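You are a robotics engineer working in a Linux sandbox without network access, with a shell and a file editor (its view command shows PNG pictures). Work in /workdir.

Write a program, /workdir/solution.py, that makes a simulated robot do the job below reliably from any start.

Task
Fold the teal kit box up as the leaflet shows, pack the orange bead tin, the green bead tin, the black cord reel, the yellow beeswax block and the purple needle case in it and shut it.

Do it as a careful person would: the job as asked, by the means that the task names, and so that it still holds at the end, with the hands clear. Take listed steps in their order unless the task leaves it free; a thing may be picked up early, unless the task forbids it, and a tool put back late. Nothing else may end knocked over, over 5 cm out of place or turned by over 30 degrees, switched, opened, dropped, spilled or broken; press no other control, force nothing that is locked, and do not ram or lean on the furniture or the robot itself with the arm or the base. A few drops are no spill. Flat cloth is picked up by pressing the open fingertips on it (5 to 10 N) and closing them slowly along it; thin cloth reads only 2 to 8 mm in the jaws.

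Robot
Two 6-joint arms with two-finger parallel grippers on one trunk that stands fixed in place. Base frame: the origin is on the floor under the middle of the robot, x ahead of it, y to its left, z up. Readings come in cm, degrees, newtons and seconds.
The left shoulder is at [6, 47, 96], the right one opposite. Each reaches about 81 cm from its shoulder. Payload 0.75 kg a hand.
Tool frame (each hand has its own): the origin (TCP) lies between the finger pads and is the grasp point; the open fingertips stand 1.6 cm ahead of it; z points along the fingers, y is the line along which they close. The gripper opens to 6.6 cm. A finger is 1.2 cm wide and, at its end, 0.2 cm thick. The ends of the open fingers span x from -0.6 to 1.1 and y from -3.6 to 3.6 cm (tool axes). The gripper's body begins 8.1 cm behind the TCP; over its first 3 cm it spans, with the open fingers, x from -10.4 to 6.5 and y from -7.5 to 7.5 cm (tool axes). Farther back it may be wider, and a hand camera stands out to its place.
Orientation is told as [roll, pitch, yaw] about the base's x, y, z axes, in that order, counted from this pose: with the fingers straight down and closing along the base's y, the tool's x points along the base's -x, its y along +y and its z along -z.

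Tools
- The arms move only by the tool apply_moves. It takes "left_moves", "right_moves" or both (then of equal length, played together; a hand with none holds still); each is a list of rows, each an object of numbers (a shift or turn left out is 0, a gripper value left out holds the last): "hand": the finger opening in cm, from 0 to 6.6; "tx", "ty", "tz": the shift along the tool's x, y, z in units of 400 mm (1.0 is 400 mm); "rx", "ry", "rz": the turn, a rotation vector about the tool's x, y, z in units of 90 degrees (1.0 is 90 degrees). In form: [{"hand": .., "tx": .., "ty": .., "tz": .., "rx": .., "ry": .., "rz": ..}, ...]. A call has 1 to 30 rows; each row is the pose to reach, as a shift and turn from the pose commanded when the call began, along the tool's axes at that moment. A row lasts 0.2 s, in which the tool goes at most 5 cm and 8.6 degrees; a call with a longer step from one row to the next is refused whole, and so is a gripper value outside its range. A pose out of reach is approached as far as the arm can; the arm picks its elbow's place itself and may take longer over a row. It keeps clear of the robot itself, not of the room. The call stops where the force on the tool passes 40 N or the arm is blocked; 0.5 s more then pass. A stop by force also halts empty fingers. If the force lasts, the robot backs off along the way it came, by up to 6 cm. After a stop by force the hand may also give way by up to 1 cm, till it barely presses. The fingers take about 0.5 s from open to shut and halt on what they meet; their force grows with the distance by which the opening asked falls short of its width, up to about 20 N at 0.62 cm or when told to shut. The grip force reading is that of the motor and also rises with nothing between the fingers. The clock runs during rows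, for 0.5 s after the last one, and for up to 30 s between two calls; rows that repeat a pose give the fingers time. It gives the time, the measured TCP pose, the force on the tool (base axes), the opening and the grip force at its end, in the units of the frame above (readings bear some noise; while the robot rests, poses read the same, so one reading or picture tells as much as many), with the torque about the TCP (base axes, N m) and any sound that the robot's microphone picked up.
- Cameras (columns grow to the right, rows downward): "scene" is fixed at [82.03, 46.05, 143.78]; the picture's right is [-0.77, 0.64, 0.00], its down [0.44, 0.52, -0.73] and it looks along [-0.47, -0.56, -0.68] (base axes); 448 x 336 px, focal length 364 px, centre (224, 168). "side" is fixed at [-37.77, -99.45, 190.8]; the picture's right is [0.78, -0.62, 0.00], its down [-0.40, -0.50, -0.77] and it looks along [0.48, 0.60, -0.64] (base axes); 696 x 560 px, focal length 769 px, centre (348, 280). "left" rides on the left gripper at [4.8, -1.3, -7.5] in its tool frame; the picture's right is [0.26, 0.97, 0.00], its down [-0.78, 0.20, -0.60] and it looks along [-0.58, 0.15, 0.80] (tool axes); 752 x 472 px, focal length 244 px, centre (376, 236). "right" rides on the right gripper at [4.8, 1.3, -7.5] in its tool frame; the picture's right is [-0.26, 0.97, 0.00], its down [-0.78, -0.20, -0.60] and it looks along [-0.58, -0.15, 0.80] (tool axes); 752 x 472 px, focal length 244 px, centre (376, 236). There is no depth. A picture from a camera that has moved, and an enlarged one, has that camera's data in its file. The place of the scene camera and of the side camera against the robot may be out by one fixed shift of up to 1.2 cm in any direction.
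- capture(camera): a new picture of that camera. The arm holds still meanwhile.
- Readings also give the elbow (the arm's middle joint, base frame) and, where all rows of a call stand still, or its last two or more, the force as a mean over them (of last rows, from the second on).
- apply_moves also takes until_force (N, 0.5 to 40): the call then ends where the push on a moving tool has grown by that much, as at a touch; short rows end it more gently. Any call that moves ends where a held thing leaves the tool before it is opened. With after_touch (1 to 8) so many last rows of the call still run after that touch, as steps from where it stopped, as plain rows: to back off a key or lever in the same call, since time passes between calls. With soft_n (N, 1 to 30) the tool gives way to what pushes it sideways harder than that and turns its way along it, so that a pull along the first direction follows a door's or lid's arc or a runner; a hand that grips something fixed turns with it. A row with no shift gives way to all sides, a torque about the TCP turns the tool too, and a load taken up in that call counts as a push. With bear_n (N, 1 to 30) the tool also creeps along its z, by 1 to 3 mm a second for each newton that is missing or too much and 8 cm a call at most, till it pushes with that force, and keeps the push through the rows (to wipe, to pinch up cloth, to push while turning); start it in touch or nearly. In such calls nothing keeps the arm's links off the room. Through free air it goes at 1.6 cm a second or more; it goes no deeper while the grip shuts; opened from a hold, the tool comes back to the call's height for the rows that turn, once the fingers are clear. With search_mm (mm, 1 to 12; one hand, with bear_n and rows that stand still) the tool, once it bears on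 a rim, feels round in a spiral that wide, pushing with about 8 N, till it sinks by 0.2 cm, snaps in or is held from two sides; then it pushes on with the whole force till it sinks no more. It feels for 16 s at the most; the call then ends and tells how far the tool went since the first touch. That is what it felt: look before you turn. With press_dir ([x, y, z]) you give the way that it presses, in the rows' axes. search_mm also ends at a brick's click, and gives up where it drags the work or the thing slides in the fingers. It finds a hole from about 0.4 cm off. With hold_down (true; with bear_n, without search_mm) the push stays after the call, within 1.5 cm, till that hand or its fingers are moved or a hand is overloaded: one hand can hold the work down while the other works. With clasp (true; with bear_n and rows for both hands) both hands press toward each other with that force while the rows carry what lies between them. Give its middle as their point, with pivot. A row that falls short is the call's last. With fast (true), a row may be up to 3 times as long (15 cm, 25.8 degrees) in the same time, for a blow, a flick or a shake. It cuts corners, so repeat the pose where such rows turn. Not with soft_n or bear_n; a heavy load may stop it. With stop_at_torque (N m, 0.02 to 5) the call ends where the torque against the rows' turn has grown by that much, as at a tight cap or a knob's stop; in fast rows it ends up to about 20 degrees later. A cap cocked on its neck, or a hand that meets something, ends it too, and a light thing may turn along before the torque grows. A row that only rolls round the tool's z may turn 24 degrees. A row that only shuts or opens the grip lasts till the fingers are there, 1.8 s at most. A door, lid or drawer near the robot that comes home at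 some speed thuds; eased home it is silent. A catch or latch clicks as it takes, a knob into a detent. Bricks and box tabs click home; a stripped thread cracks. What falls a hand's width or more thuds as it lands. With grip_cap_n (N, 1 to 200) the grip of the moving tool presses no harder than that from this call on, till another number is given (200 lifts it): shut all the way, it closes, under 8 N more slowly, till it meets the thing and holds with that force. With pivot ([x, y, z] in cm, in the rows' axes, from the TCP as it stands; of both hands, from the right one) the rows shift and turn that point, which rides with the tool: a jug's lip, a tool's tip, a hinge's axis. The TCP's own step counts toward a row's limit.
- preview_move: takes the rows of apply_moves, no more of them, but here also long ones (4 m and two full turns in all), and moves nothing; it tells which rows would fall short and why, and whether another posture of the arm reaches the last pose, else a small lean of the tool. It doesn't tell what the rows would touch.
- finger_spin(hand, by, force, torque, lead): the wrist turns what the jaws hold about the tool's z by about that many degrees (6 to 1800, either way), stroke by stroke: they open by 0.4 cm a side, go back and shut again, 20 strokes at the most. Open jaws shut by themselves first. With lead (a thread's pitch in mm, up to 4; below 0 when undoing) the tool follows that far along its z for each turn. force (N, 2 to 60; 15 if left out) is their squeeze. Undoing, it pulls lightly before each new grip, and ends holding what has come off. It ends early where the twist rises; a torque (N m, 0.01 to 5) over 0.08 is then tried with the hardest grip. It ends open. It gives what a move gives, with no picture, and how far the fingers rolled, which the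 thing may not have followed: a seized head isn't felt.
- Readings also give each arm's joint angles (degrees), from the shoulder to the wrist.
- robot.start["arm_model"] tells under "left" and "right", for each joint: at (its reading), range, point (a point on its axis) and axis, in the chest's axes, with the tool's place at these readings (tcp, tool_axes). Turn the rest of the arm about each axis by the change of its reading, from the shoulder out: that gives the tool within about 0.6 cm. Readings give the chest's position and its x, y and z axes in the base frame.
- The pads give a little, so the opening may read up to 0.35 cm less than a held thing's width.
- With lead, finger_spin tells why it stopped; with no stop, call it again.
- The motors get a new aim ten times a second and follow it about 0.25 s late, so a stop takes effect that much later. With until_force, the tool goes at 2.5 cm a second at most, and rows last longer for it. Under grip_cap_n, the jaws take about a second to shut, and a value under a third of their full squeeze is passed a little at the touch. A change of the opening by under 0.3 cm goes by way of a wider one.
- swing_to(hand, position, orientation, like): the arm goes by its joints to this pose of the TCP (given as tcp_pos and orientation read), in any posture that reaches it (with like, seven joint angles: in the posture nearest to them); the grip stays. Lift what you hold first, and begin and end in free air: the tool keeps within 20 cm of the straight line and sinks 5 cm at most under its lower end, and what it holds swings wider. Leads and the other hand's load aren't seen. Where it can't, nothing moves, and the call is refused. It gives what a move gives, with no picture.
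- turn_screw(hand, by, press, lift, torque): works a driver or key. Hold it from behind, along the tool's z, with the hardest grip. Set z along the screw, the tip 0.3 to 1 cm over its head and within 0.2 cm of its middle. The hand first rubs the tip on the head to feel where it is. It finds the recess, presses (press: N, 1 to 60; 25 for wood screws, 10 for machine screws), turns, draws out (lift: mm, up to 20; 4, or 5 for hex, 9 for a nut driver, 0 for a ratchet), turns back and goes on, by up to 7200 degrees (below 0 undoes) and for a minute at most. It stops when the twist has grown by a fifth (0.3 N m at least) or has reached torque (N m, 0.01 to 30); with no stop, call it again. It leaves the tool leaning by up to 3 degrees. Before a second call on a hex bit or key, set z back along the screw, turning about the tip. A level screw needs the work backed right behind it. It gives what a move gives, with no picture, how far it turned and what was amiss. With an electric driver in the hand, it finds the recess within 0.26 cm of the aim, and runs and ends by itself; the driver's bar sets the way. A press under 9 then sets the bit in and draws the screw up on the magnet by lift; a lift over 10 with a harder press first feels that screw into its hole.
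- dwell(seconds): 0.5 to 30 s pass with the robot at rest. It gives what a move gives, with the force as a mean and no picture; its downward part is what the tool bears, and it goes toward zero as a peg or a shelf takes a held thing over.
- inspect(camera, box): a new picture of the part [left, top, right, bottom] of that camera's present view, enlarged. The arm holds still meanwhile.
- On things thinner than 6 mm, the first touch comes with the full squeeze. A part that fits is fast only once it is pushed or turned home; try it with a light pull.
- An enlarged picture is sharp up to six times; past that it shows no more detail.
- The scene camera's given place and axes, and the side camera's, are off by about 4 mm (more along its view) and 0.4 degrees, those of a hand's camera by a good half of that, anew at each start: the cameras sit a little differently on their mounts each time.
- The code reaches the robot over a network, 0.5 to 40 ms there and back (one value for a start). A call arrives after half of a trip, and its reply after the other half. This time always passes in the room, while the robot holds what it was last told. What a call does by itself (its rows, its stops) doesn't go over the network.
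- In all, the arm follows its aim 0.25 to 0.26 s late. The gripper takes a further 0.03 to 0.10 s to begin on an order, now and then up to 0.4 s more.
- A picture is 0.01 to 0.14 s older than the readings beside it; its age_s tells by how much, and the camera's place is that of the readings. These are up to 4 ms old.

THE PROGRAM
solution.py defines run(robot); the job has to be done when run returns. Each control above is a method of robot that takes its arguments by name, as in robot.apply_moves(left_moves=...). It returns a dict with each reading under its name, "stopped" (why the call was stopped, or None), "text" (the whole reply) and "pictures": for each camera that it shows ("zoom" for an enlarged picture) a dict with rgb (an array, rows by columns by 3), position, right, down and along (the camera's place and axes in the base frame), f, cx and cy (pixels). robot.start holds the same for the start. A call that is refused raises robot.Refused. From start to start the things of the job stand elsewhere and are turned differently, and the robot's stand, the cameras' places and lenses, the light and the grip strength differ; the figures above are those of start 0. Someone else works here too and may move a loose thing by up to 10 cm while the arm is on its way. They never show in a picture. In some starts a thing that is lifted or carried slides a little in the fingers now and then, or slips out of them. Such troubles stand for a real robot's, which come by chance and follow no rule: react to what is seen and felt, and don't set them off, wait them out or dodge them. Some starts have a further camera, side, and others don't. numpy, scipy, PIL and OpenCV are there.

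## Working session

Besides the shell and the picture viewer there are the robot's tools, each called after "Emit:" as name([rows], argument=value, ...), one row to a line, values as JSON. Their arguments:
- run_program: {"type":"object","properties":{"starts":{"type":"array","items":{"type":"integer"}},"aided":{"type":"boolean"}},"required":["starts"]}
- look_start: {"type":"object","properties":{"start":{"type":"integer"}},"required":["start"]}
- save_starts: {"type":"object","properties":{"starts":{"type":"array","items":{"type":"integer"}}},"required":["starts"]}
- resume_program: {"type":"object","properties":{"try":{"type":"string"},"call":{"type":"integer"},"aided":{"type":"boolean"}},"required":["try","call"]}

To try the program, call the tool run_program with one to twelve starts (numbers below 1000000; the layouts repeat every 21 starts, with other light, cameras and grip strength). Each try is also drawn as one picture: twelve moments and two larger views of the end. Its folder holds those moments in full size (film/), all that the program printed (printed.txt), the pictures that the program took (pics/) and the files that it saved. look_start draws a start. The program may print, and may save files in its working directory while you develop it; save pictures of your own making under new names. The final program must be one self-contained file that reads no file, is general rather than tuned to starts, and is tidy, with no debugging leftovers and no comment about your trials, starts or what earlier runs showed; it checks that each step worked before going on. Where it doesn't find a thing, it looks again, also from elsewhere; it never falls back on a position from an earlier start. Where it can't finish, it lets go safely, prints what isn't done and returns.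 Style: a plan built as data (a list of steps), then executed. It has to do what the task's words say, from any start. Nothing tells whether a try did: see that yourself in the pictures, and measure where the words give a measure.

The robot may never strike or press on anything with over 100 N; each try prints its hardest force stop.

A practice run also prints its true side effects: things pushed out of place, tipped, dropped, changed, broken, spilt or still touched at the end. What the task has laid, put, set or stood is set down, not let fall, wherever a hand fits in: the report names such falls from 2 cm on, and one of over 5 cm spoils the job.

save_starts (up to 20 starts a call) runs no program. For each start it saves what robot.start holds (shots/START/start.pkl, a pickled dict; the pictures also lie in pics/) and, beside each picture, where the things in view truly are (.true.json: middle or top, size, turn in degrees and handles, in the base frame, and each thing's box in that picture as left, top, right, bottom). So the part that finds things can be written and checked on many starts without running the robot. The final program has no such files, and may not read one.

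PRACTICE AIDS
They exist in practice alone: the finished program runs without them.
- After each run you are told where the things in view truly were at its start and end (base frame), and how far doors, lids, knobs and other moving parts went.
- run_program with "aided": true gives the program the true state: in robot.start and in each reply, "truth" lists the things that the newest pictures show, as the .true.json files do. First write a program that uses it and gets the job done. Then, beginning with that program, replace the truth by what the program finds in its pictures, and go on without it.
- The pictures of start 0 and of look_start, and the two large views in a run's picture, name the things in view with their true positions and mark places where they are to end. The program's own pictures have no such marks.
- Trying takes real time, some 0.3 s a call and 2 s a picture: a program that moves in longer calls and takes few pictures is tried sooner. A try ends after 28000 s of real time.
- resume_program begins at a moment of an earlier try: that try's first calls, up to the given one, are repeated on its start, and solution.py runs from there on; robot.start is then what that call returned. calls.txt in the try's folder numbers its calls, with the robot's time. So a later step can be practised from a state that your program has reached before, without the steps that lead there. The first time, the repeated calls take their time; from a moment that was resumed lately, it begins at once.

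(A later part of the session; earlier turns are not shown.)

```bash
cd /workdir; python3 -c "
import json,pickle,glob,numpy as np
for i in [1,3,8]:
    T={}
    for f in glob.glob(f'shots/{i}/pics/*.true.json'):
        for t in json.load(open(f))['things']: T[t['name']]=t
    b=T['teal kit box'];a=np.radians(b['yaw']);R=np.array([[np.cos(a),np.sin(a),0],[-np.sin(a),np.cos(a),0],[0,0,1]]);c=np.array(b['centre'])
    print(i)
    for n,t in T.items():
        if 'teal' in n:
            print('  ',n,{k:(np.round(R@(np.array(v)-c),2).tolist() if k in('centre','pivot','top') else np.round(R@np.array(v),2).tolist() if k=='axis' else [np.round(R@(np.array(w)-c),2).tolist() for w in v] if k=='handles' else v) for k,v in t.items() if k not in('name','box','moves')})
"; python3 -c "
import importlib
for m in ['mujoco','matplotlib','skimage','sklearn','torch','numba','cv2','scipy','numpy','PIL']:
    try: print(m, importlib.import_module(m).__version__)
    except Exception as e: print(m,'no')
"
```

```text
1
   teal kit box {'centre': [0.0, 0.0, 0.0], 'size': [17.3, 12.8, 0.3], 'yaw': -104.0, 'tilt': 0, 'foot_top_z': [74.0, 74.3]}
   teal kit box inside {'top': [0.05, 0.22, 0.2], 'size': [14.6, 9.1], 'yaw': -104.0}
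   teal kit box left side {'centre': [-10.82, -0.02, 0.0], 'axis': [-0.01, 1.0, 0.0], 'pivot': [-8.63, -0.09, 0.0], 'now': 0.0, 'shut_open': [90.0, 0.0]}
   teal kit box back wall {'centre': [-0.09, 8.63, 0.0], 'axis': [1.0, 0.01, 0.0], 'pivot': [-0.07, 6.48, 0.0], 'now': -0.0, 'shut_open': [90.0, 0.0]}
   teal kit box front wall {'centre': [0.07, -8.54, 0.0], 'axis': [-1.0, -0.01, 0.0], 'pivot': [0.04, -6.38, 0.0], 'now': -0.0, 'shut_open': [90.0, 0.0]}
   teal kit box left back ear {'centre': [-10.86, 8.42, 0.0], 'handles': [[-9.99, 10.29, 0.0]], 'axis': [1.0, 0.01, 0.0], 'pivot': [-10.89, 6.05, 0.0], 'now': 0.0, 'shut_open': [90.0, 0.0]}
   teal kit box wall top {'centre': [0.07, -11.01, 0.0], 'axis': [-1.0, -0.01, 0.0], 'pivot': [0.09, -10.7, 0.0], 'now': -0.0, 'shut_open': [90.0, 0.0]}
   teal kit box left front ear {'centre': [-10.68, -8.85, 0.0], 'handles': [[-9.76, -10.88, 0.0]], 'axis': [-1.0, -0.01, 0.0], 'pivot': [-10.85, -6.11, 0.0], 'now': -0.0, 'shut_open': [90.0, 0.0]}
   teal kit box right side {'centre': [10.89, 0.14, 0.0], 'axis': [0.01, -1.0, 0.0], 'pivot': [8.63, 0.09, 0.0], 'now': 0.0, 'shut_open': [90.0, 0.0]}
   teal kit box inner wall {'centre': [0.16, -13.46, 0.0], 'handles': [[0.18, -14.79, 0.0]], 'axis': [-1.0, -0.01, 0.0], 'pivot': [0.14, -11.3, 0.0], 'now': -0.0, 'shut_open': [90.0, 0.0]}
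   teal kit box right back ear {'centre': [10.73, 8.65, 0.0], 'handles': [[10.29, 10.4, 0.0]], 'axis': [1.0, 0.01, 0.0], 'pivot': [10.82, 6.2, 0.0], 'now': 0.0, 'shut_open': [90.0, 0.0]}
3
   teal kit box {'centre': [0.0, 0.0, 0.0], 'size': [17.3, 12.8, 0.3], 'yaw': -89.0, 'tilt': 0, 'foot_top_z': [74.0, 74.3]}
   teal kit box inside {'top': [0.0, 0.2, 0.2], 'size': [14.6, 9.1], 'yaw': -89.0}
   teal kit box right side {'centre': [10.8, 0.01, 0.0], 'axis': [0.0, -1.0, 0.0], 'pivot': [8.7, 0.05, 0.0], 'now': 0.0, 'shut_open': [90.0, 0.0]}
   teal kit box front wall {'centre': [0.05, -8.5, 0.0], 'axis': [-1.0, -0.0, 0.0], 'pivot': [-0.01, -6.4, 0.0], 'now': -0.0, 'shut_open': [90.0, 0.0]}
   teal kit box wall top {'centre': [0.01, -11.0, 0.0], 'axis': [-1.0, -0.0, 0.0], 'pivot': [0.01, -10.7, 0.0], 'now': -0.0, 'shut_open': [90.0, 0.0]}
   teal kit box right front ear {'centre': [10.85, -8.69, 0.0], 'handles': [[10.41, -10.78, 0.0]], 'axis': [-1.0, -0.0, 0.0], 'pivot': [10.9, -5.99, 0.0], 'now': -0.0, 'shut_open': [90.0, 0.0]}
   teal kit box back wall {'centre': [-0.05, 8.6, 0.0], 'axis': [1.0, 0.0, 0.0], 'pivot': [0.01, 6.4, 0.0], 'now': -0.0, 'shut_open': [90.0, 0.0]}
   teal kit box inner wall {'centre': [0.06, -13.5, 0.0], 'handles': [[0.04, -14.8, 0.0]], 'axis': [-1.0, -0.0, 0.0], 'pivot': [0.0, -11.4, 0.0], 'now': 0.0, 'shut_open': [90.0, 0.0]}
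   teal kit box right back ear {'centre': [10.75, 8.51, 0.0], 'handles': [[10.38, 10.42, 0.0]], 'axis': [1.0, 0.0, 0.0], 'pivot': [10.91, 6.11, 0.0], 'now': 0.0, 'shut_open': [90.0, 0.0]}
   teal kit box left side {'centre': [-10.8, -0.01, 0.0], 'axis': [-0.0, 1.0, 0.0], 'pivot': [-8.6, 0.05, 0.0], 'now': 0.0, 'shut_open': [90.0, 0.0]}
   teal kit box left front ear {'centre': [-10.75, -8.71, 0.0], 'handles': [[-9.89, -10.83, 0.0]], 'axis': [-1.0, -0.0, 0.0], 'pivot': [-10.81, -6.01, 0.0], 'now': -0.0, 'shut_open': [90.0, 0.0]}
8
   teal kit box {'centre': [0.0, 0.0, 0.0], 'size': [17.3, 12.8, 0.3], 'yaw': -168.0, 'tilt': 0, 'foot_top_z': [74.0, 74.3]}
   teal kit box inside {'top': [0.04, 0.2, 0.2], 'size': [14.6, 9.1], 'yaw': -168.0}
   teal kit box right lid wing {'centre': [9.66, 17.06, 0.0], 'handles': [[10.77, 17.95, 0.0]], 'axis': [0.01, -1.0, 0.0], 'pivot': [8.07, 16.79, 0.0], 'now': 0.0, 'shut_open': [90.0, 0.0]}
   teal kit box lid flap {'centre': [-0.16, 24.26, 0.0], 'handles': [[-0.15, 25.28, 0.0]], 'axis': [1.0, 0.01, 0.0], 'pivot': [-0.12, 22.52, 0.0], 'now': 0.0, 'shut_open': [90.0, 0.0]}
   teal kit box right back ear {'centre': [10.73, 8.66, 0.0], 'handles': [[10.31, 10.49, 0.0]], 'axis': [1.0, 0.01, 0.0], 'pivot': [10.82, 6.19, 0.0], 'now': 0.0, 'shut_open': [90.0, 0.0]}
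   teal kit box right side {'centre': [10.87, 0.14, 0.0], 'axis': [0.01, -1.0, 0.0], 'pivot': [8.71, 0.09, 0.0], 'now': 0.0, 'shut_open': [90.0, 0.0]}
   teal kit box lid {'centre': [-0.13, 16.69, 0.0], 'axis': [1.0, 0.01, 0.0], 'pivot': [-0.07, 10.75, 0.0], 'now': 0.0, 'shut_open': [90.0, 0.0]}
   teal kit box right front ear {'centre': [10.84, -8.64, 0.0], 'handles': [[10.5, -10.72, 0.0]], 'axis': [-1.0, -0.01, 0.0], 'pivot': [10.91, -5.9, 0.0], 'now': -0.0, 'shut_open': [90.0, 0.0]}
   teal kit box back wall {'centre': [-0.01, 8.59, 0.0], 'axis': [1.0, 0.01, 0.0], 'pivot': [-0.06, 6.45, 0.0], 'now': -0.0, 'shut_open': [90.0, 0.0]}
   teal kit box front wall {'centre': [0.13, -8.51, 0.0], 'axis': [-1.0, -0.01, 0.0], 'pivot': [0.08, -6.36, 0.0], 'now': -0.0, 'shut_open': [90.0, 0.0]}
   teal kit box left lid wing {'centre': [-9.92, 16.83, 0.0], 'handles': [[-11.04, 17.78, 0.0]], 'axis': [-0.01, 1.0, 0.0], 'pivot': [-8.33, 16.59, 0.0], 'now': 0.0, 'shut_open': [90.0, 0.0]}
mujoco 3.10.0
matplotlib no
skimage no
sklearn no
torch no
numba no
cv2 4.12.0
scipy 1.16.1
numpy 2.3.5
PIL 12.3.0
```

```bash
cd /workdir; cat > solution.py <<'EOF'
def run(robot):
    for box in ([0,0,220,200],[20,10,120,90],[80,0,180,80],[30,70,130,150],[100,50,200,130],[60,110,160,190],[120,80,220,160]):
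        r=robot.inspect(camera="scene",box=box)
        print(r["text"], {k:v for k,v in r["pictures"]["zoom"].items() if k!='rgb'}, r["pictures"]["zoom"]["rgb"].shape)
    r=robot.inspect(camera="scene",box=[150,140,380,310])
    r=robot.capture(camera="side")
    print(r)
EOF
```

```text
(no output)
```

Emit:
run_program(starts=[1], aided=true)

```text
start 1: the program ran to its end; ended at 0 s after 9 calls; force stops 0; side effects: none; picture: runs/002_start1/film.png
truly, at the start (base frame, cm): teal kit box middle [31.9, 10.4, 74.1], turned -104.0 degrees; orange bead tin middle [30.4, -9.5, 75.0], turned -111.0 degrees; teal kit box inside top [32.1, 10.3, 74.3], turned -104.0 degrees; green bead tin middle [55.3, -7.0, 75.0], turned -37.0 degrees; black cord reel middle [32.2, -19.2, 75.1], turned 147.0 degrees; yellow beeswax block middle [44.5, -14.8, 74.9], turned 66.0 degrees; purple needle case middle [53.3, -18.5, 74.8], turned -16.0 degrees; teal kit box left side middle [34.5, 20.9, 74.1], turned to 0.0 degrees (shut 90.0, open 0.0); teal kit box back wall middle [40.3, 8.4, 74.1], turned to -0.0 degrees (shut 90.0, open 0.0); teal kit box front wall middle [23.6, 12.4, 74.1], turned to -0.0 degrees (shut 90.0, open 0.0); teal kit box left back ear middle [42.7, 18.9, 74.1], turned to 0.0 degrees (shut 90.0, open 0.0); teal kit box wall top middle [21.2, 13.0, 74.1], turned to -0.0 degrees (shut 90.0, open 0.0); teal kit box left front ear middle [25.9, 22.9, 74.1], turned to -0.0 degrees (shut 90.0, open 0.0); teal kit box right side middle [29.4, -0.2, 74.1], turned to 0.0 degrees (shut 90.0, open 0.0); teal kit box inner wall middle [18.8, 13.5, 74.1], turned to -0.0 degrees (shut 90.0, open 0.0); teal kit box right back ear middle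 [37.7, -2.1, 74.1], turned to 0.0 degrees (shut 90.0, open 0.0)
truly, at the end (base frame, cm): teal kit box middle [31.9, 10.4, 74.1], turned -104.0 degrees; orange bead tin middle [30.4, -9.5, 75.0], turned -111.0 degrees; teal kit box inside top [32.1, 10.3, 74.3], turned -104.0 degrees; green bead tin middle [55.3, -7.0, 75.0], turned -37.0 degrees; black cord reel middle [32.2, -19.2, 75.1], turned 147.0 degrees; yellow beeswax block middle [44.5, -14.8, 74.9], turned 66.0 degrees; purple needle case middle [53.3, -18.5, 74.8], turned -16.0 degrees; teal kit box left side middle [34.5, 20.9, 74.1], turned to 0.0 degrees (shut 90.0, open 0.0); teal kit box back wall middle [40.3, 8.4, 74.1], turned to -0.0 degrees (shut 90.0, open 0.0); teal kit box front wall middle [23.6, 12.4, 74.1], turned to -0.0 degrees (shut 90.0, open 0.0); teal kit box left back ear middle [42.7, 18.9, 74.1], turned to 0.0 degrees (shut 90.0, open 0.0); teal kit box wall top middle [21.2, 13.0, 74.1], turned to -0.0 degrees (shut 90.0, open 0.0); teal kit box left front ear middle [25.9, 22.9, 74.1], turned to -0.0 degrees (shut 90.0, open 0.0); teal kit box right side middle [29.4, -0.2, 74.1], turned to 0.0 degrees (shut 90.0, open 0.0); teal kit box inner wall middle [18.8, 13.5, 74.1], turned to -0.0 degrees (shut 90.0, open 0.0); teal kit box right back ear middle [37.7, -2.1, 74.1], turned to 0.0 degrees (shut 90.0, open 0.0)
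truly, parts that move: teal kit box left side turns from 90 (shut) to 0 (open) degrees: 0 at the start, 0 to 0 on the way, 0 at the end; teal kit box back wall turns from 90 (shut) to 0 (open) degrees: -0 at the start, -0 to -0 on the way, -0 at the end; teal kit box front wall turns from 90 (shut) to 0 (open) degrees: -0 at the start, -0 to -0 on the way, -0 at the end; teal kit box left back ear turns from 90 (shut) to 0 (open) degrees: 0 at the start, 0 to 0 on the way, 0 at the end; teal kit box wall top turns from 90 (shut) to 0 (open) degrees: -0 at the start, -0 to -0 on the way, -0 at the end; teal kit box left front ear turns from 90 (shut) to 0 (open) degrees: -0 at the start, -0 to -0 on the way, -0 at the end; teal kit box right side turns from 90 (shut) to 0 (open) degrees: 0 at the start, 0 to 0 on the way, 0 at the end; teal kit box inner wall turns from 90 (shut) to 0 (open) degrees: -0 at the start, -0 to -0 on the way, -0 at the end
eft back ear', 'centre': [42.7, 18.9, 74.1], 'handles': [[44.3, 17.6, 74.1]], 'moves': 'turns', 'axis': [-0.23, -0.97, 0.0], 'pivot': [40.4, 19.5, 74.1], 'now': 0.0, 'shut_open': [90.0, 0.0]}, {'name': 'teal kit box wall top', 'centre': [21.2, 13.0, 74.1], 'moves': 'turns', 'axis': [0.23, 0.97, 0.0], 'pivot': [21.5, 12.9, 74.1], 'now': -0.0, 'shut_open': [90.0, 0.0]}, {'name': 'teal kit box left front ear', 'centre': [25.9, 22.9, 74.1], 'handles': [[23.7, 22.5, 74.1]], 'moves': 'turns', 'axis': [0.23, 0.97, 0.0], 'pivot': [28.6, 22.4, 74.1], 'now': -0.0, 'shut_open': [90.0, 0.0]}, {'name': 'teal kit box right side', 'centre': [29.4, -0.2, 74.1], 'moves': 'turns', 'axis': [-0.97, 0.23, 0.0], 'pivot': [29.9, 2.0, 74.1], 'now': 0.0, 'shut_open': [90.0, 0.0]}, {'name': 'teal kit box inner wall', 'centre': [18.8, 13.5, 74.1], 'handles':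 [[17.5, 13.8, 74.1]], 'moves': 'turns', 'axis': [0.23, 0.97, 0.0], 'pivot': [20.9, 13.0, 74.1], 'now': -0.0, 'shut_open': [90.0, 0.0]}, {'name': 'teal kit box right back ear', 'centre': [37.7, -2.1, 74.1], 'handles': [[39.5, -2.1, 74.1]], 'moves': 'turns', 'axis': [-0.23, -0.97, 0.0], 'pivot': [35.3, -1.6, 74.1], 'now': 0.0, 'shut_open': [90.0, 0.0]}], 'pictures': {'side': {'position': array([-11.61, -48.57, 133.04]), 'right': array([ 0.758 , -0.6523,  0.    ]), 'down': array([-0.3637, -0.4226, -0.8301]), 'along': array([ 0.5415,  0.6292, -0.5576]), 'f': 734.3, 'cx': 348.0, 'cy': 280.0, 'age_s': 0.02, 'rgb': array([[[221, 205, 176],
        [198, 183, 159],
        [200, 186, 161],
        ...,
        [ 59,  54,  46],
        [ 60,  54,  49],
        [ 60,  52,  50]],

       [[199, 184, 158],
        [200, 186, 159],
        [204, 190, 165],
        ...,
        [ 58,  55,  47],
        [ 57,  53,  46],
        [ 59,  54,  48]],

       [[202, 187, 161],
        [200, 185, 160],
        [202, 188, 163],
        ...,
        [ 56,  54,  46],
        [ 58,  55,  48],
        [ 61,  57,  50]],

       ...,

       [[ 60,  59,  56],
        [ 58,  55,  53],
        [ 60,  58,  54],
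        ...,
        [ 31,  29,  23],
        [ 30,  28,  22],
        [ 27,  26,  22]],

       [[ 63,  58,  58],
        [ 57,  55,  54],
        [ 58,  58,  55],
        ...,
        [ 30,  28,  22],
        [ 30,  28,  22],
        [ 28,  23,  19]],

       [[ 64,  59,  59],
        [ 61,  58,  57],
        [ 56,  55,  53],
        ...,
        [ 33,  28,  21],
        [ 29,  26,  20],
        [ 29,  25,  20]]], shape=(560, 696, 3), dtype=uint8)}}}
```

```bash
cd /workdir; ls -R runs/002_start1; head -c 1500 runs/002_start1/printed.txt; cat runs/002_start1/calls.txt
```

```text
runs/002_start1:
calls.txt
film
film.png
pics
printed.txt
solution.py

runs/002_start1/film:
00_0s.png
01_0s.png
02_0s.png
03_0s.png
04_0s.png
05_0s.png
06_0s.png
07_0s.png
08_0s.png
09_0s.png
10_0s.png
11_0s.png

runs/002_start1/pics:
000_left.json
000_left.png
000_right.json
000_right.png
000_scene.json
000_scene.png
000_side.json
000_side.png
001_zoom.json
001_zoom.png
002_zoom.json
002_zoom.png
003_zoom.json
003_zoom.png
004_zoom.json
004_zoom.png
005_zoom.json
005_zoom.png
006_zoom.json
006_zoom.png
007_zoom.json
007_zoom.png
008_zoom.json
008_zoom.png
009_side.json
009_side.png
1.68 times; it has an f, cx and cy of its own {'position': array([ 10.49,  67.6 , 132.98]), 'right': array([-0.8501, -0.5265,  0.    ]), 'down': array([-0.3184,  0.5141, -0.7964]), 'along': array([ 0.4194, -0.6771, -0.6047]), 'f': 750.4, 'cx': 376.3, 'cy': 282.2, 'age_s': 0.019} (336, 448, 3)
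4.20 times; it has an f, cx and cy of its own {'position': array([ 10.49,  67.6 , 132.98]), 'right': array([-0.8501, -0.5265,  0.    ]), 'down': array([-0.3184,  0.5141, -0.7964]), 'along': array([ 0.4194, -0.6771, -0.6047]), 'f': 1875.9, 'cx': 870.8, 'cy': 663.6, 'age_s': 0.019} (336, 448, 3)
4.20 times; it has an f, cx and cy of its own {'position': array([ 10.49,  67.6 , 132.98]), 'right': array([-0.8501, -0.5265,  0.    ]), 'down': array([-0.3184,  0.5141, -0.7964]), 'along': array([ 0.4194, -0.6771, -0.6047]), 'f': 1875.9, 'cx': 618.8, 'cy': 705.6, 'age_s': 0.019} (336, 448, 3)
4.20 times; it has an f, cx and cy of its own {'position': array([ 10.49,  67.6 , 132.98]), 'right': array([-0.8501, -0.5265,  0.    ]), 'down': array([-0.3184,  0.5141, -0.7964]), 'along': array([ 0.4194, -0.6771, -0.6047]), 'f': 1875.9, 'cx': 828.8, 'cy': 411.6, 'age_s': 0.029} (336, 448, 3)
4.20 times; it has an f, cx and cy of its own {'position': array([ 10.49,  67.6 , 132.98]), 'right': array([-0.8501, -0.5265,  0.    ]), 'down': array([-0.3184,  0.5141, -0.7964]), 'along': array([ 0.4194, -0.6771, -0.6047]), 'f': 1875.9, 'cx': 534.8, 'cy': 495.6, 'age_s': 0.029} (336, 448, 3)
4.20 times; it has an f, c1 0.1 s inspect
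2 0.1 s inspect
3 0.1 s inspect
4 0.1 s inspect
5 0.1 s inspect
6 0.1 s inspect
7 0.1 s inspect
8 0.1 s inspect
9 0.1 s capture
```

```bash
cd /workdir; python3 -c "
from PIL import Image
W=Image.new('RGB',(448*4,336*2))
for i in range(8):
    W.paste(Image.open(f'runs/002_start1/pics/00{i+1}_zoom.png'),((i%4)*448,(i//4)*336))
W.save('pics/leaf.png')
"
```

```text
(no output)
```

View /workdir/pics/leaf.png

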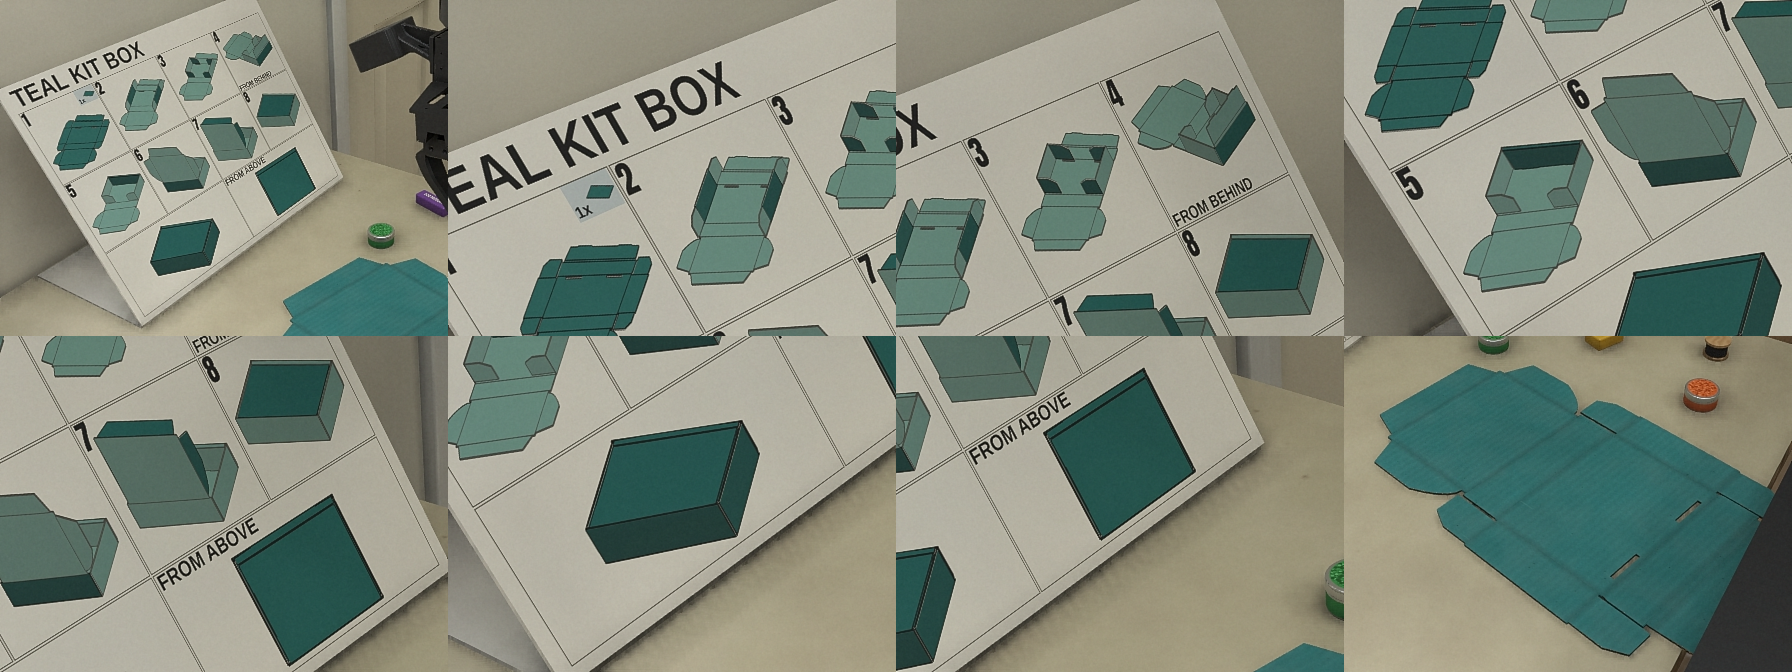

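View /workdir/runs/002_start1/film.png

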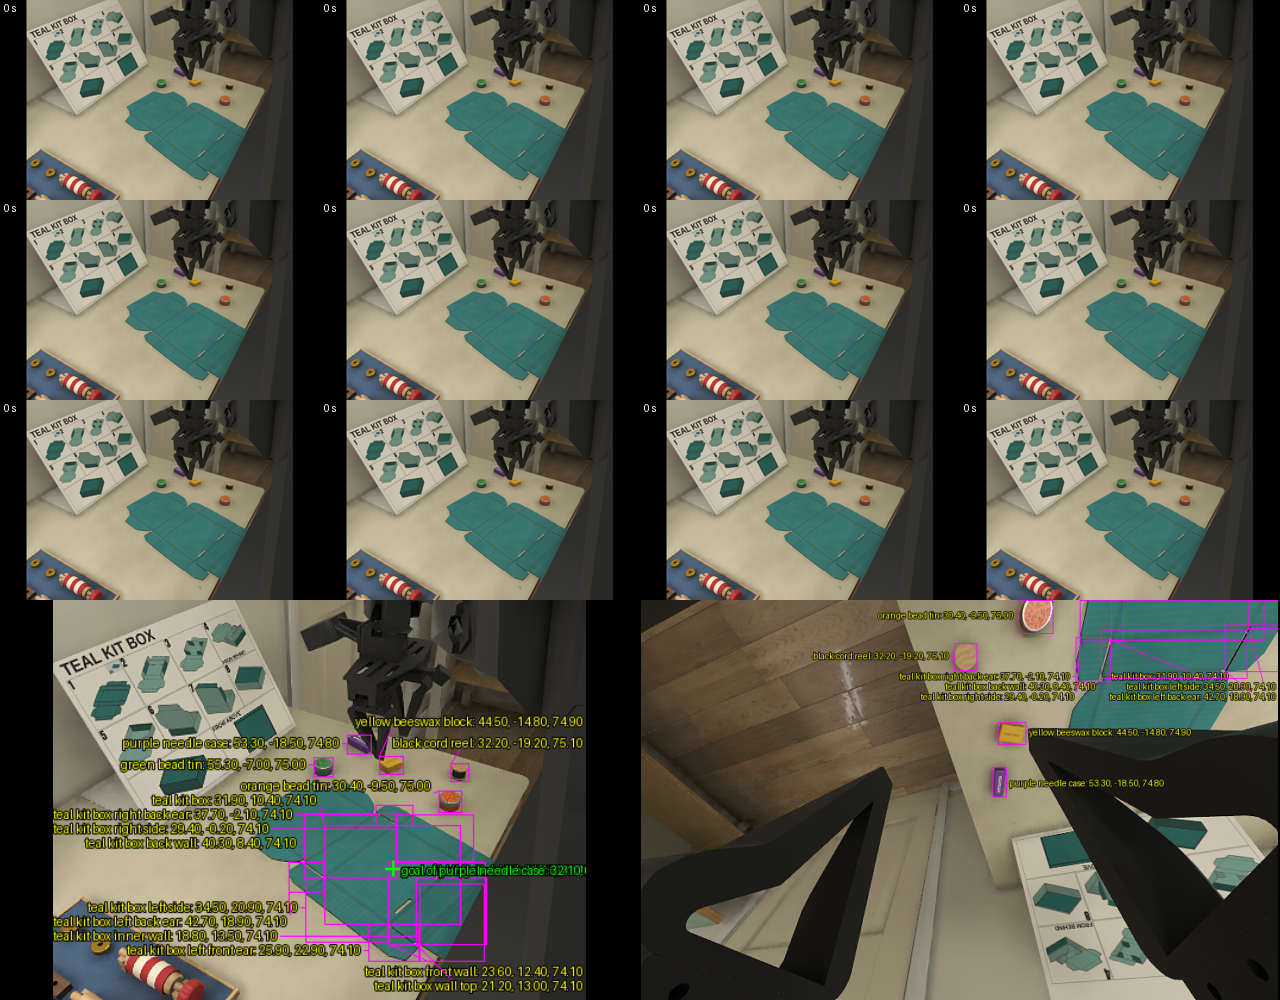

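```bash
mkdir -p /workdir/dev; cd /workdir; cat > dev/lib0.py <<'EOF'
import numpy as np, pickle, time
from scipy.spatial.transform import Rotation as Rot
R0=np.diag([-1.,1,-1])
def rpy2R(o): return Rot.from_euler('xyz',o,degrees=True).as_matrix()@R0
def R2rpy(R): return Rot.from_matrix(R@R0).as_euler('xyz',degrees=True)
def rv(v): return Rot.from_rotvec(np.radians(np.asarray(v,float))).as_matrix()
def f1(v,n=2): return np.round(np.asarray(v,float),n).tolist()
LOG=[]
class Bot:
    def __init__(s,robot):
        s.r=robot; s.last=robot.start
        s.cmd={h:(np.array(robot.start[h+'_tcp_pos']),rpy2R(robot.start[h+'_orientation'])) for h in('left','right')}
        s.n=0
    def pose(s,h): return np.array(s.last[h+'_tcp_pos']),rpy2R(s.last[h+'_orientation'])
    def note(s,r,tag):
        s.n+=1
        if 'left_tcp_pos' in r: s.last=r
        LOG.append((s.n,tag,{k:v for k,v in r.items() if k not in('pictures','text')},dict(s.cmd)))
        return r
    def swing(s,h,p,R,**k):
        r=s.r.swing_to(hand=h,position=f1(p,3),orientation=f1(R2rpy(R),3),**k)
        s.cmd[h]=(np.array(p,float),R); return s.note(r,'swing')
    def rows(s,h,poses):
        p0,Rc=s.cmd[h]; out=[]
        for q in poses:
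            t=Rc.T@(np.array(q[0])-p0)/40; w=Rot.from_matrix(Rc.T@q[1]).as_rotvec()/(np.pi/2)
            row=dict(tx=t[0],ty=t[1],tz=t[2],rx=w[0],ry=w[1],rz=w[2])
            if len(q)>2 and q[2] is not None: row['hand']=q[2]
            out.append({k:float(v) for k,v in row.items()})
        return out
    def play(s,h,poses,**k):
        for i in range(0,len(poses),30):
            ps=poses[i:i+30]
            r=s.r.apply_moves(**{h+'_moves':s.rows(h,ps)},**k)
            s.cmd[h]=(np.array(ps[-1][0],float),ps[-1][1]); s.note(r,'play')
            if r['stopped']: print('STOPPED',r['stopped']); break
        return r
    def line(s,a,b,step=2.5,ang=7,g=None):
        w=Rot.from_matrix(a[1].T@b[1]).as_rotvec()
        n=int(max(1,np.ceil(np.linalg.norm(np.array(b[0])-a[0])/step),np.ceil(np.degrees(np.linalg.norm(w))/ang)))
        return [(np.array(a[0])+(np.array(b[0])-a[0])*(i/n),a[1]@Rot.from_rotvec(w*i/n).as_matrix(),g) for i in range(1,n+1)]
    def go(s,h,p,R=None,g=None,step=2.5,hold=0,**k):
        if R is None: R=s.cmd[h][1]
        ps=s.line(s.cmd[h],(p,R),step,g=g); ps+=[ps[-1]]*hold
        return s.play(h,ps,**k)
    def show(s,h,tag=''):
        p,R=s.pose(h); pc,Rc=s.cmd[h]
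        print(s.n,tag,h[0],'t',s.last['time'],'p',f1(p),'err',f1(p-pc),'rerr',f1(np.degrees(Rot.from_matrix(R@Rc.T).as_rotvec()),1),'F',s.last[h+'_contact_force'],'w',s.last[h+'_gripper_width'])
    def cap(s,c): return s.note(s.r.capture(camera=c),'cap')
    def zoom(s,c,P,rad):
        pic=s.r.start['pictures'][c]; d=np.array(P)-pic['position']; z=d@pic['along']
        u=pic['cx']+pic['f']*(d@pic['right'])/z; v=pic['cy']+pic['f']*(d@pic['down'])/z; k=pic['f']*rad/z
        H,W=pic['rgb'].shape[:2]; kx=k*W/H
        u=np.clip(u,kx,W-kx); v=np.clip(v,k,H-k)
        return s.note(s.r.inspect(camera=c,box=[int(u-kx),int(v-k),int(u+kx),int(v+k)]),'zoom')
    def save(s): pickle.dump(LOG,open('log.pkl','wb'))
def truth(r): return {t['name'].replace('teal kit box ',''):t for t in r.get('truth',[])}
def boxframe(T):
    b=T['teal kit box']; return np.array([b['centre'][0],b['centre'][1],74.0]),rv([0,0,b['yaw']])
EOF
cat > dev/e1.py <<'EOF'
def run(robot):
    b=Bot(robot); T=truth(robot.start); c,B=boxframe(T)
    t0=time.time()
    r=b.go('left',b.cmd['left'][0]+[0,0,2]); print(r['text']); print(r['pictures'].keys(), r.keys(), time.time()-t0)
    print(robot.preview_move(left_moves=[dict(tx=-1.0)]))
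    r=b.swing('left',[30,40,100],rpy2R([0,0,0])); b.show('left'); print(r['text'][:200])
    b.swing('right',[30,-40,100],rpy2R([0,0,0])); b.show('right')
    for q in ([-7,-8,0],[7,-8,0],[-7,6,0],[7,6,0],[-6,19,0],[6,19,0]):
        b.zoom('scene',c+B@q,9)
    for yaw in (0,45,90,135):
        b.go('left',[36,18,86],rpy2R([0,0,yaw-20])); b.show('left')
        b.zoom('scene',[36,18,93],12)
        b.cap('left')
    b.go('left',[36,18,86],rpy2R([0,0,70]),g=0,hold=4); b.show('left')
    b.zoom('scene',[36,18,93],12)
    b.cap('left')
    b.save()
EOF
cat dev/lib0.py dev/e1.py > solution.py; python3 -c "
import os
os.environ['MUJOCO_GL']='osmesa'
import mujoco
m=mujoco.MjModel.from_xml_string('<mujoco><worldbody><geom size=\"1\"/></worldbody></mujoco>')
r=mujoco.Renderer(m);print('gl ok')
" 2>&1 | tail -1
```

```text
AttributeError: 'NoneType' object has no attribute 'glGetError'
```

Emit:
run_program(starts=[15], aided=true)

```text
start 15: the program ran to its end; ended at 15 s after 25 calls; force stops 0; side effects: none; picture: runs/003_start15/film.png
truly, at the start (base frame, cm): teal kit box middle [40.9, 18.7, 74.1], turned -87.0 degrees; orange bead tin middle [48.4, -0.9, 75.0], turned 73.0 degrees; teal kit box inside top [41.1, 18.7, 74.3], turned -87.0 degrees; green bead tin middle [27.9, -3.4, 75.0], turned 67.0 degrees; black cord reel middle [56.8, 4.0, 75.1], turned -36.0 degrees; yellow beeswax block middle [26.7, 5.0, 74.9], turned -111.0 degrees; purple needle case middle [45.9, -9.5, 74.8], turned 73.0 degrees; teal kit box front wall middle [32.4, 18.2, 74.1], turned to -0.0 degrees (shut 90.0, open 0.0); teal kit box wall top middle [29.9, 18.0, 74.1], turned to -0.0 degrees (shut 90.0, open 0.0); teal kit box left front ear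 middle [31.5, 28.9, 74.1], turned to -0.0 degrees (shut 90.0, open 0.0); teal kit box left side middle [40.3, 29.5, 74.1], turned to 0.0 degrees (shut 90.0, open 0.0); teal kit box inner wall middle [27.4, 17.9, 74.1], turned to 0.0 degrees (shut 90.0, open 0.0); teal kit box back wall middle [49.5, 19.2, 74.1], turned to -0.0 degrees (shut 90.0, open 0.0); teal kit box left back ear middle [48.8, 30.0, 74.1], turned to 0.0 degrees (shut 90.0, open 0.0); teal kit box right front ear middle [32.8, 7.4, 74.1], turned to -0.0 degrees (shut 90.0, open 0.0); teal kit box right side middle [41.6, 7.9, 74.1], turned to 0.0 degrees (shut 90.0, open 0.0)
truly, at the end (base frame, cm): teal kit box middle [40.9, 18.7, 74.1], turned -87.0 degrees; orange bead tin middle [48.4, -0.9, 75.0], turned 73.0 degrees; teal kit box inside top [41.1, 18.7, 74.3], turned -87.0 degrees; green bead tin middle [27.9, -3.4, 75.0], turned 67.0 degrees; black cord reel middle [56.8, 4.0, 75.1], turned -36.0 degrees; yellow beeswax block middle [26.7, 5.0, 74.9], turned -111.0 degrees; purple needle case middle [45.9, -9.5, 74.8], turned 73.0 degrees; teal kit box front wall middle [32.4, 18.2, 74.1], turned to -0.0 degrees (shut 90.0, open 0.0); teal kit box wall top middle [29.9, 18.0, 74.1], turned to -0.0 degrees (shut 90.0, open 0.0); teal kit box inner wall middle [27.4, 17.9, 74.1], turned to 0.0 degrees (shut 90.0, open 0.0); teal kit box left front ear middle [31.5, 28.9, 74.1], turned to -0.0 degrees (shut 90.0, open 0.0); teal kit box left side middle [40.3, 29.5, 74.1], turned to 0.0 degrees (shut 90.0, open 0.0); teal kit box right front ear middle [32.8, 7.4, 74.1], turned to -0.0 degrees (shut 90.0, open 0.0); teal kit box right side middle [41.6, 7.9, 74.1], turned to 0.0 degrees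 (shut 90.0, open 0.0); teal kit box back wall middle [49.5, 19.2, 74.1], turned to -0.0 degrees (shut 90.0, open 0.0); teal kit box left back ear middle [48.8, 30.0, 74.1], turned to 0.0 degrees (shut 90.0, open 0.0)
truly, parts that move: teal kit box front wall turns from 90 (shut) to 0 (open) degrees: -0 at the start, -0 to -0 on the way, -0 at the end; teal kit box wall top turns from 90 (shut) to 0 (open) degrees: -0 at the start, -0 to -0 on the way, -0 at the end; teal kit box left front ear turns from 90 (shut) to 0 (open) degrees: -0 at the start, -0 to -0 on the way, -0 at the end; teal kit box left side turns from 90 (shut) to 0 (open) degrees: 0 at the start, 0 to 0 on the way, 0 at the end; teal kit box inner wall turns from 90 (shut) to 0 (open) degrees: 0 at the start, 0 to 0 on the way, 0 at the end; teal kit box back wall turns from 90 (shut) to 0 (open) degrees: -0 at the start, -0 to -0 on the way, -0 at the end; teal kit box left back ear turns from 90 (shut) to 0 (open) degrees: 0 at the start, 0 to 0 on the way, 0 at the end; teal kit box right front ear turns from 90 (shut) to 0 (open) degrees: -0 at the start, -0 to -0 on the way, -0 at the end
ntre': [29.9, 18.0, 74.1], 'moves': 'turns', 'axis': [-0.06, 1.0, 0.0], 'pivot': [30.2, 18.0, 74.1], 'now': -0.0, 'shut_open': [90.0, 0.0]}, {'name': 'teal kit box left front ear', 'centre': [31.5, 28.9, 74.1], 'handles': [[29.5, 27.9, 74.1]], 'moves': 'turns', 'axis': [-0.06, 1.0, 0.0], 'pivot': [34.2, 29.2, 74.1], 'now': -0.0, 'shut_open': [90.0, 0.0]}, {'name': 'teal kit box left side', 'centre': [40.3, 29.5, 74.1], 'moves': 'turns', 'axis': [1.0, 0.06, 0.0], 'pivot': [40.4, 27.3, 74.1], 'now': 0.0, 'shut_open': [90.0, 0.0]}, {'name': 'teal kit box inner wall', 'centre': [27.4, 17.9, 74.1], 'handles':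 [[26.1, 17.8, 74.1]], 'moves': 'turns', 'axis': [-0.06, 1.0, 0.0], 'pivot': [29.5, 18.0, 74.1], 'now': 0.0, 'shut_open': [90.0, 0.0]}, {'name': 'teal kit box back wall', 'centre': [49.5, 19.2, 74.1], 'moves': 'turns', 'axis': [0.06, -1.0, 0.0], 'pivot': [47.3, 19.1, 74.1], 'now': -0.0, 'shut_open': [90.0, 0.0]}, {'name': 'teal kit box left back ear', 'centre': [48.8, 30.0, 74.1], 'handles': [[50.6, 29.2, 74.1]], 'moves': 'turns', 'axis': [0.06, -1.0, 0.0], 'pivot': [46.3, 29.9, 74.1], 'now': 0.0, 'shut_open': [90.0, 0.0]}, {'name': 'teal kit box right front ear', 'centre': [32.8, 7.4, 74.1], 'handles': [[30.7, 7.7, 74.1]], 'moves': 'turns', 'axis': [-0.06, 1.0, 0.0], 'pivot': [35.5, 7.5, 74.1], 'now': -0.0, 'shut_open': [90.0, 0.0]}, {'name': 'teal kit box right side', 'centre': [41.6, 7.9, 74.1], 'moves': 'turns', 'axis': [-1.0, -0.06, 0.0], 'pivot': [41.4, 10.0, 74.1], 'now': 0.0, 'shut_open': [90.0, 0.0]}], 'pictures': {}}
2  l t 2.1 p [30.0, 39.81, 99.64] err [0.0, -0.19, -0.36] rerr [0.3, 1.0, -0.1] F [3.9, -2.3, 1.9] w 6.6
time: 2.1
left_tcp_pos: [30.0, 39.81, 99.64]
left_orientation: [0.3, 1.0, -0.1]
left_contact_force: [3.9, -2.3, 1.9]
left_wrist_torque: [0.01, 0.09, 0.1]
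left_gripper_width: 6.6
left_gripper_force: 0.
3  r t 3.8 p [29.99, -39.88, 99.67] err [-0.01, 0.12, -0.33] rerr [-0.3, 1.1, 0.0] F [5.1, 3.2, 2.1] w 6.6
10  l t 6.6 p [35.55, 18.74, 85.44] err [-0.45, 0.74, -0.56] rerr [0.8, 1.2, 0.6] F [-5.6, 4.1, 1.6] w 6.6
13  l t 8.6 p [35.68, 18.46, 85.36] err [-0.32, 0.46, -0.64] rerr [0.5, 0.8, -0.3] F [-1.9, 2.5, 0.7] w 6.6
16  l t 10.5 p [35.67, 18.5, 85.32] err [-0.33, 0.5, -0.68] rerr [0.9, 1.0, 0.0] F [-2.7, 3.3, 1.0] w 6.6
19  l t 12.5 p [35.75, 18.4, 85.38] err [-0.25, 0.4, -0.62] rerr [0.7, 0.9, 0.0] F [-2.4, 2.4, 0.8] w 6.6
22  l t 15.3 p [35.81, 18.35, 85.34] err [-0.19, 0.35, -0.66] rerr [0.6, 0.7, 0.6] F [0.8, -0.1, 0.4] w 0.0
```

```bash
cd /workdir; head -c 1300 runs/003_start15/printed.txt; echo; grep -o "dict_keys.*" runs/003_start15/printed.txt | cut -c1-900;  grep -o "{'stopped.*" runs/003_start15/printed.txt | cut -c1-500; ls runs/003_start15/pics/*.png; cat > dev/mont.py <<'EOF'
import sys,glob
from PIL import Image,ImageDraw
def mont(files,out,cols=4,w=448):
    ims=[Image.open(f).convert('RGB') for f in files]
    h=int(w*0.75); W=Image.new('RGB',(w*cols,h*((len(ims)+cols-1)//cols)))
    for i,(im,f) in enumerate(zip(ims,files)):
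        s=min(w/im.width,h/im.height); im=im.resize((int(im.width*s),int(im.height*s)),Image.LANCZOS)
        ImageDraw.Draw(im).text((3,3),f.split('/')[-1][:-4],fill=(255,255,0))
        W.paste(im,((i%cols)*w,(i//cols)*h))
    W.save(out)
if __name__=='__main__':
    mont(sys.argv[3:],'/workdir/pics/m.png',int(sys.argv[1]),int(sys.argv[2]))
EOF
python3 dev/mont.py 4 448 runs/003_start15/pics/*zoom.png
```

```text
time: 0.8
left_tcp_pos: [35.67, 21.77, 99.68]
left_orientation: [1.4, 1.6, 0.0]
left_contact_force: [0.6, -0.1, -3.6]
left_wrist_torque: [-0.05, -0.03, -0.02]
left_gripper_width: 6.6
left_gripper_force: 0.1
left_joint angles: [40.4, 8.2, 0.0, 91.8, 0.0, 82.1, 40.3]
left_elbow: [13.69, 40.39, 124.9]
right_tcp_pos: [33.55, -10.65, 100.67]
right_orientation: [-1.0, 0.8, 0.5]
right_contact_force: [0.0, -0.2, -0.8]
right_wrist_torque: [0.02, -0.06, -0.01]
right_gripper_width: 6.6
right_gripper_force: 0.0
right_joint angles: [52.8, 20.5, 0.0, 72.2, 0.1, 88.7, 52.3]
right_elbow: [15.7, -34.2, 122.01]
left joints allow a turn about the tool's z of: [210.0, -130.0]
chest position: [-0.0, 0.0, 96.0]
chest axes: [[1.0, 0.0, 0.0], [0.0, 1.0, 0.0], [0.0, 0.0, 1.0]]
dict_keys([]) dict_keys(['stopped', 'text', 'time', 'left_tcp_pos', 'left_orientation', 'left_contact_force', 'left_wrist_torque', 'left_gripper_width', 'left_gripper_force', 'left_joint angles', 'left_elbow', 'right_tcp_pos', 'right_orientation', 'right_contact_force', 'right_wrist_torque', 'right_gripper_width', 'right_gripper_force', 'right_joint angles', 'right_elbow', "left joints allow a turn about the tool's z of", 'chest position', 'chest axes', 'truth', 'pictures']) 0.37951231002807617
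{'stopped': None, 'text': 'left hand 
dict_keys([]) dict_keys(['stopped', 'text', 'time', 'left_tcp_pos', 'left_orientation', 'left_contact_force', 'left_wrist_torque', 'left_gripper_width', 'left_gripper_force', 'left_joint angles', 'left_elbow', 'right_tcp_pos', 'right_orientation', 'right_contact_force', 'right_wrist_torque', 'right_gripper_width', 'right_gripper_force', 'right_joint angles', 'right_elbow', "left joints allow a turn about the tool's z of", 'chest position', 'chest axes', 'truth', 'pictures']) 0.37951231002807617
{'stopped': None, 'text': 'left hand would fall short: row 1 (row 1: the arm is stretched; short by 21.0 cm and 0.0 degrees; no clear posture reaches the last pose from here)', 'left hand would fall short': 'row 1 (row 1: the arm is stretched; short by 21.0 cm and 0.0 degrees; no clear posture reaches the last pose from here)', 'truth': [{'name': 'teal kit box', 'centre': [40.9, 18.7, 74.1], 'size': [17.3, 12.8, 0.3], 'yaw': -87.0, 'tilt': 0, 'foot_top_z': [74.0, 74.3]}, {'name': 'orange bead ti
runs/003_start15/pics/000_left.png
runs/003_start15/pics/000_right.png
runs/003_start15/pics/000_scene.png
runs/003_start15/pics/000_side.png
runs/003_start15/pics/005_zoom.png
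runs/003_start15/pics/006_zoom.png
runs/003_start15/pics/007_zoom.png
runs/003_start15/pics/008_zoom.png
runs/003_start15/pics/009_zoom.png
runs/003_start15/pics/010_zoom.png
runs/003_start15/pics/013_zoom.png
runs/003_start15/pics/014_left.png
runs/003_start15/pics/016_zoom.png
runs/003_start15/pics/017_left.png
runs/003_start15/pics/019_zoom.png
runs/003_start15/pics/020_left.png
runs/003_start15/pics/023_zoom.png
runs/003_start15/pics/024_left.png
runs/003_start15/pics/026_zoom.png
runs/003_start15/pics/027_left.png
```

View /workdir/pics/m.png

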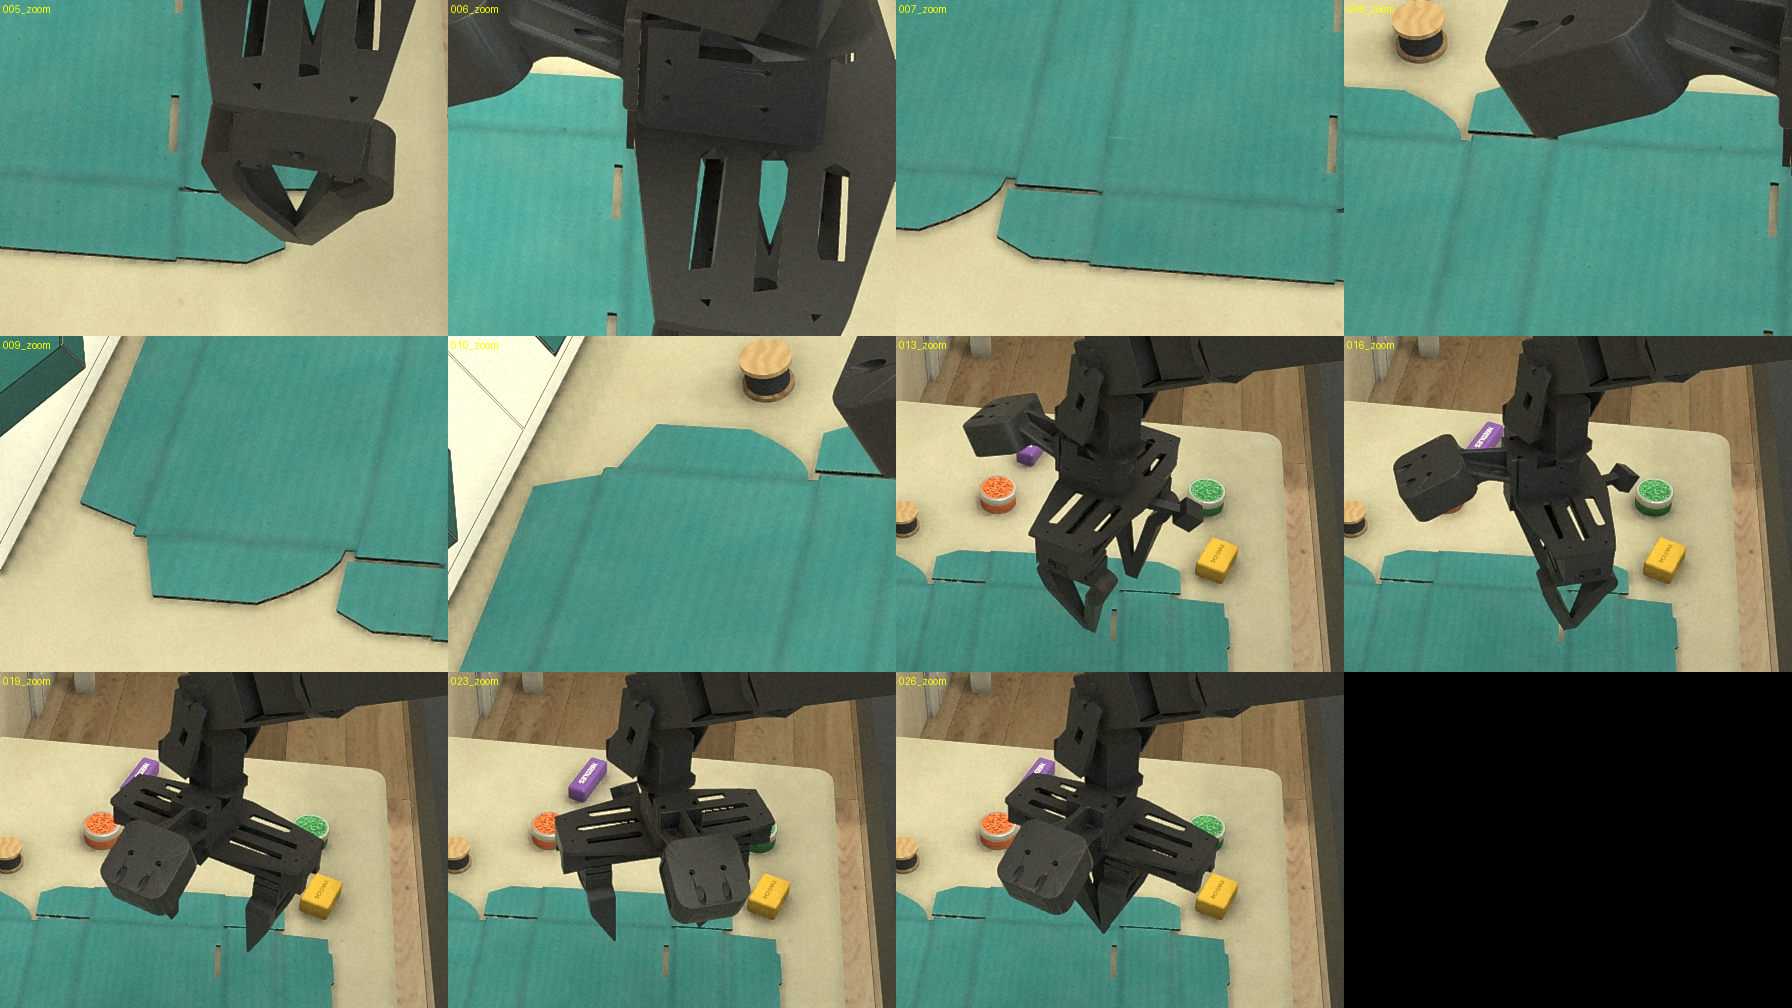

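```bash
cd /workdir; cat > dev/e2.py <<'EOF'
def run(robot):
    b=Bot(robot); T=truth(robot.start); c,B=boxframe(T)
    b.swing('left',[10,75,110],rpy2R([0,0,60]))
    b.swing('right',[10,-75,110],rpy2R([0,0,-60]))
    for cam in ('scene','side'):
        b.zoom(cam,c+B@[0,5,0],24)
        for q in ([0,-7,0],[0,16,0]):
            b.zoom(cam,c+B@q,15)
    for q in ([-7,-10,0],[7,-10,0],[-7,7,0],[7,7,0],[-6,20,0],[6,20,0]):
        b.zoom('scene',c+B@q,8)
    b.save()
EOF
cat dev/lib0.py dev/e2.py > solution.py
```

```text
(no output)
```

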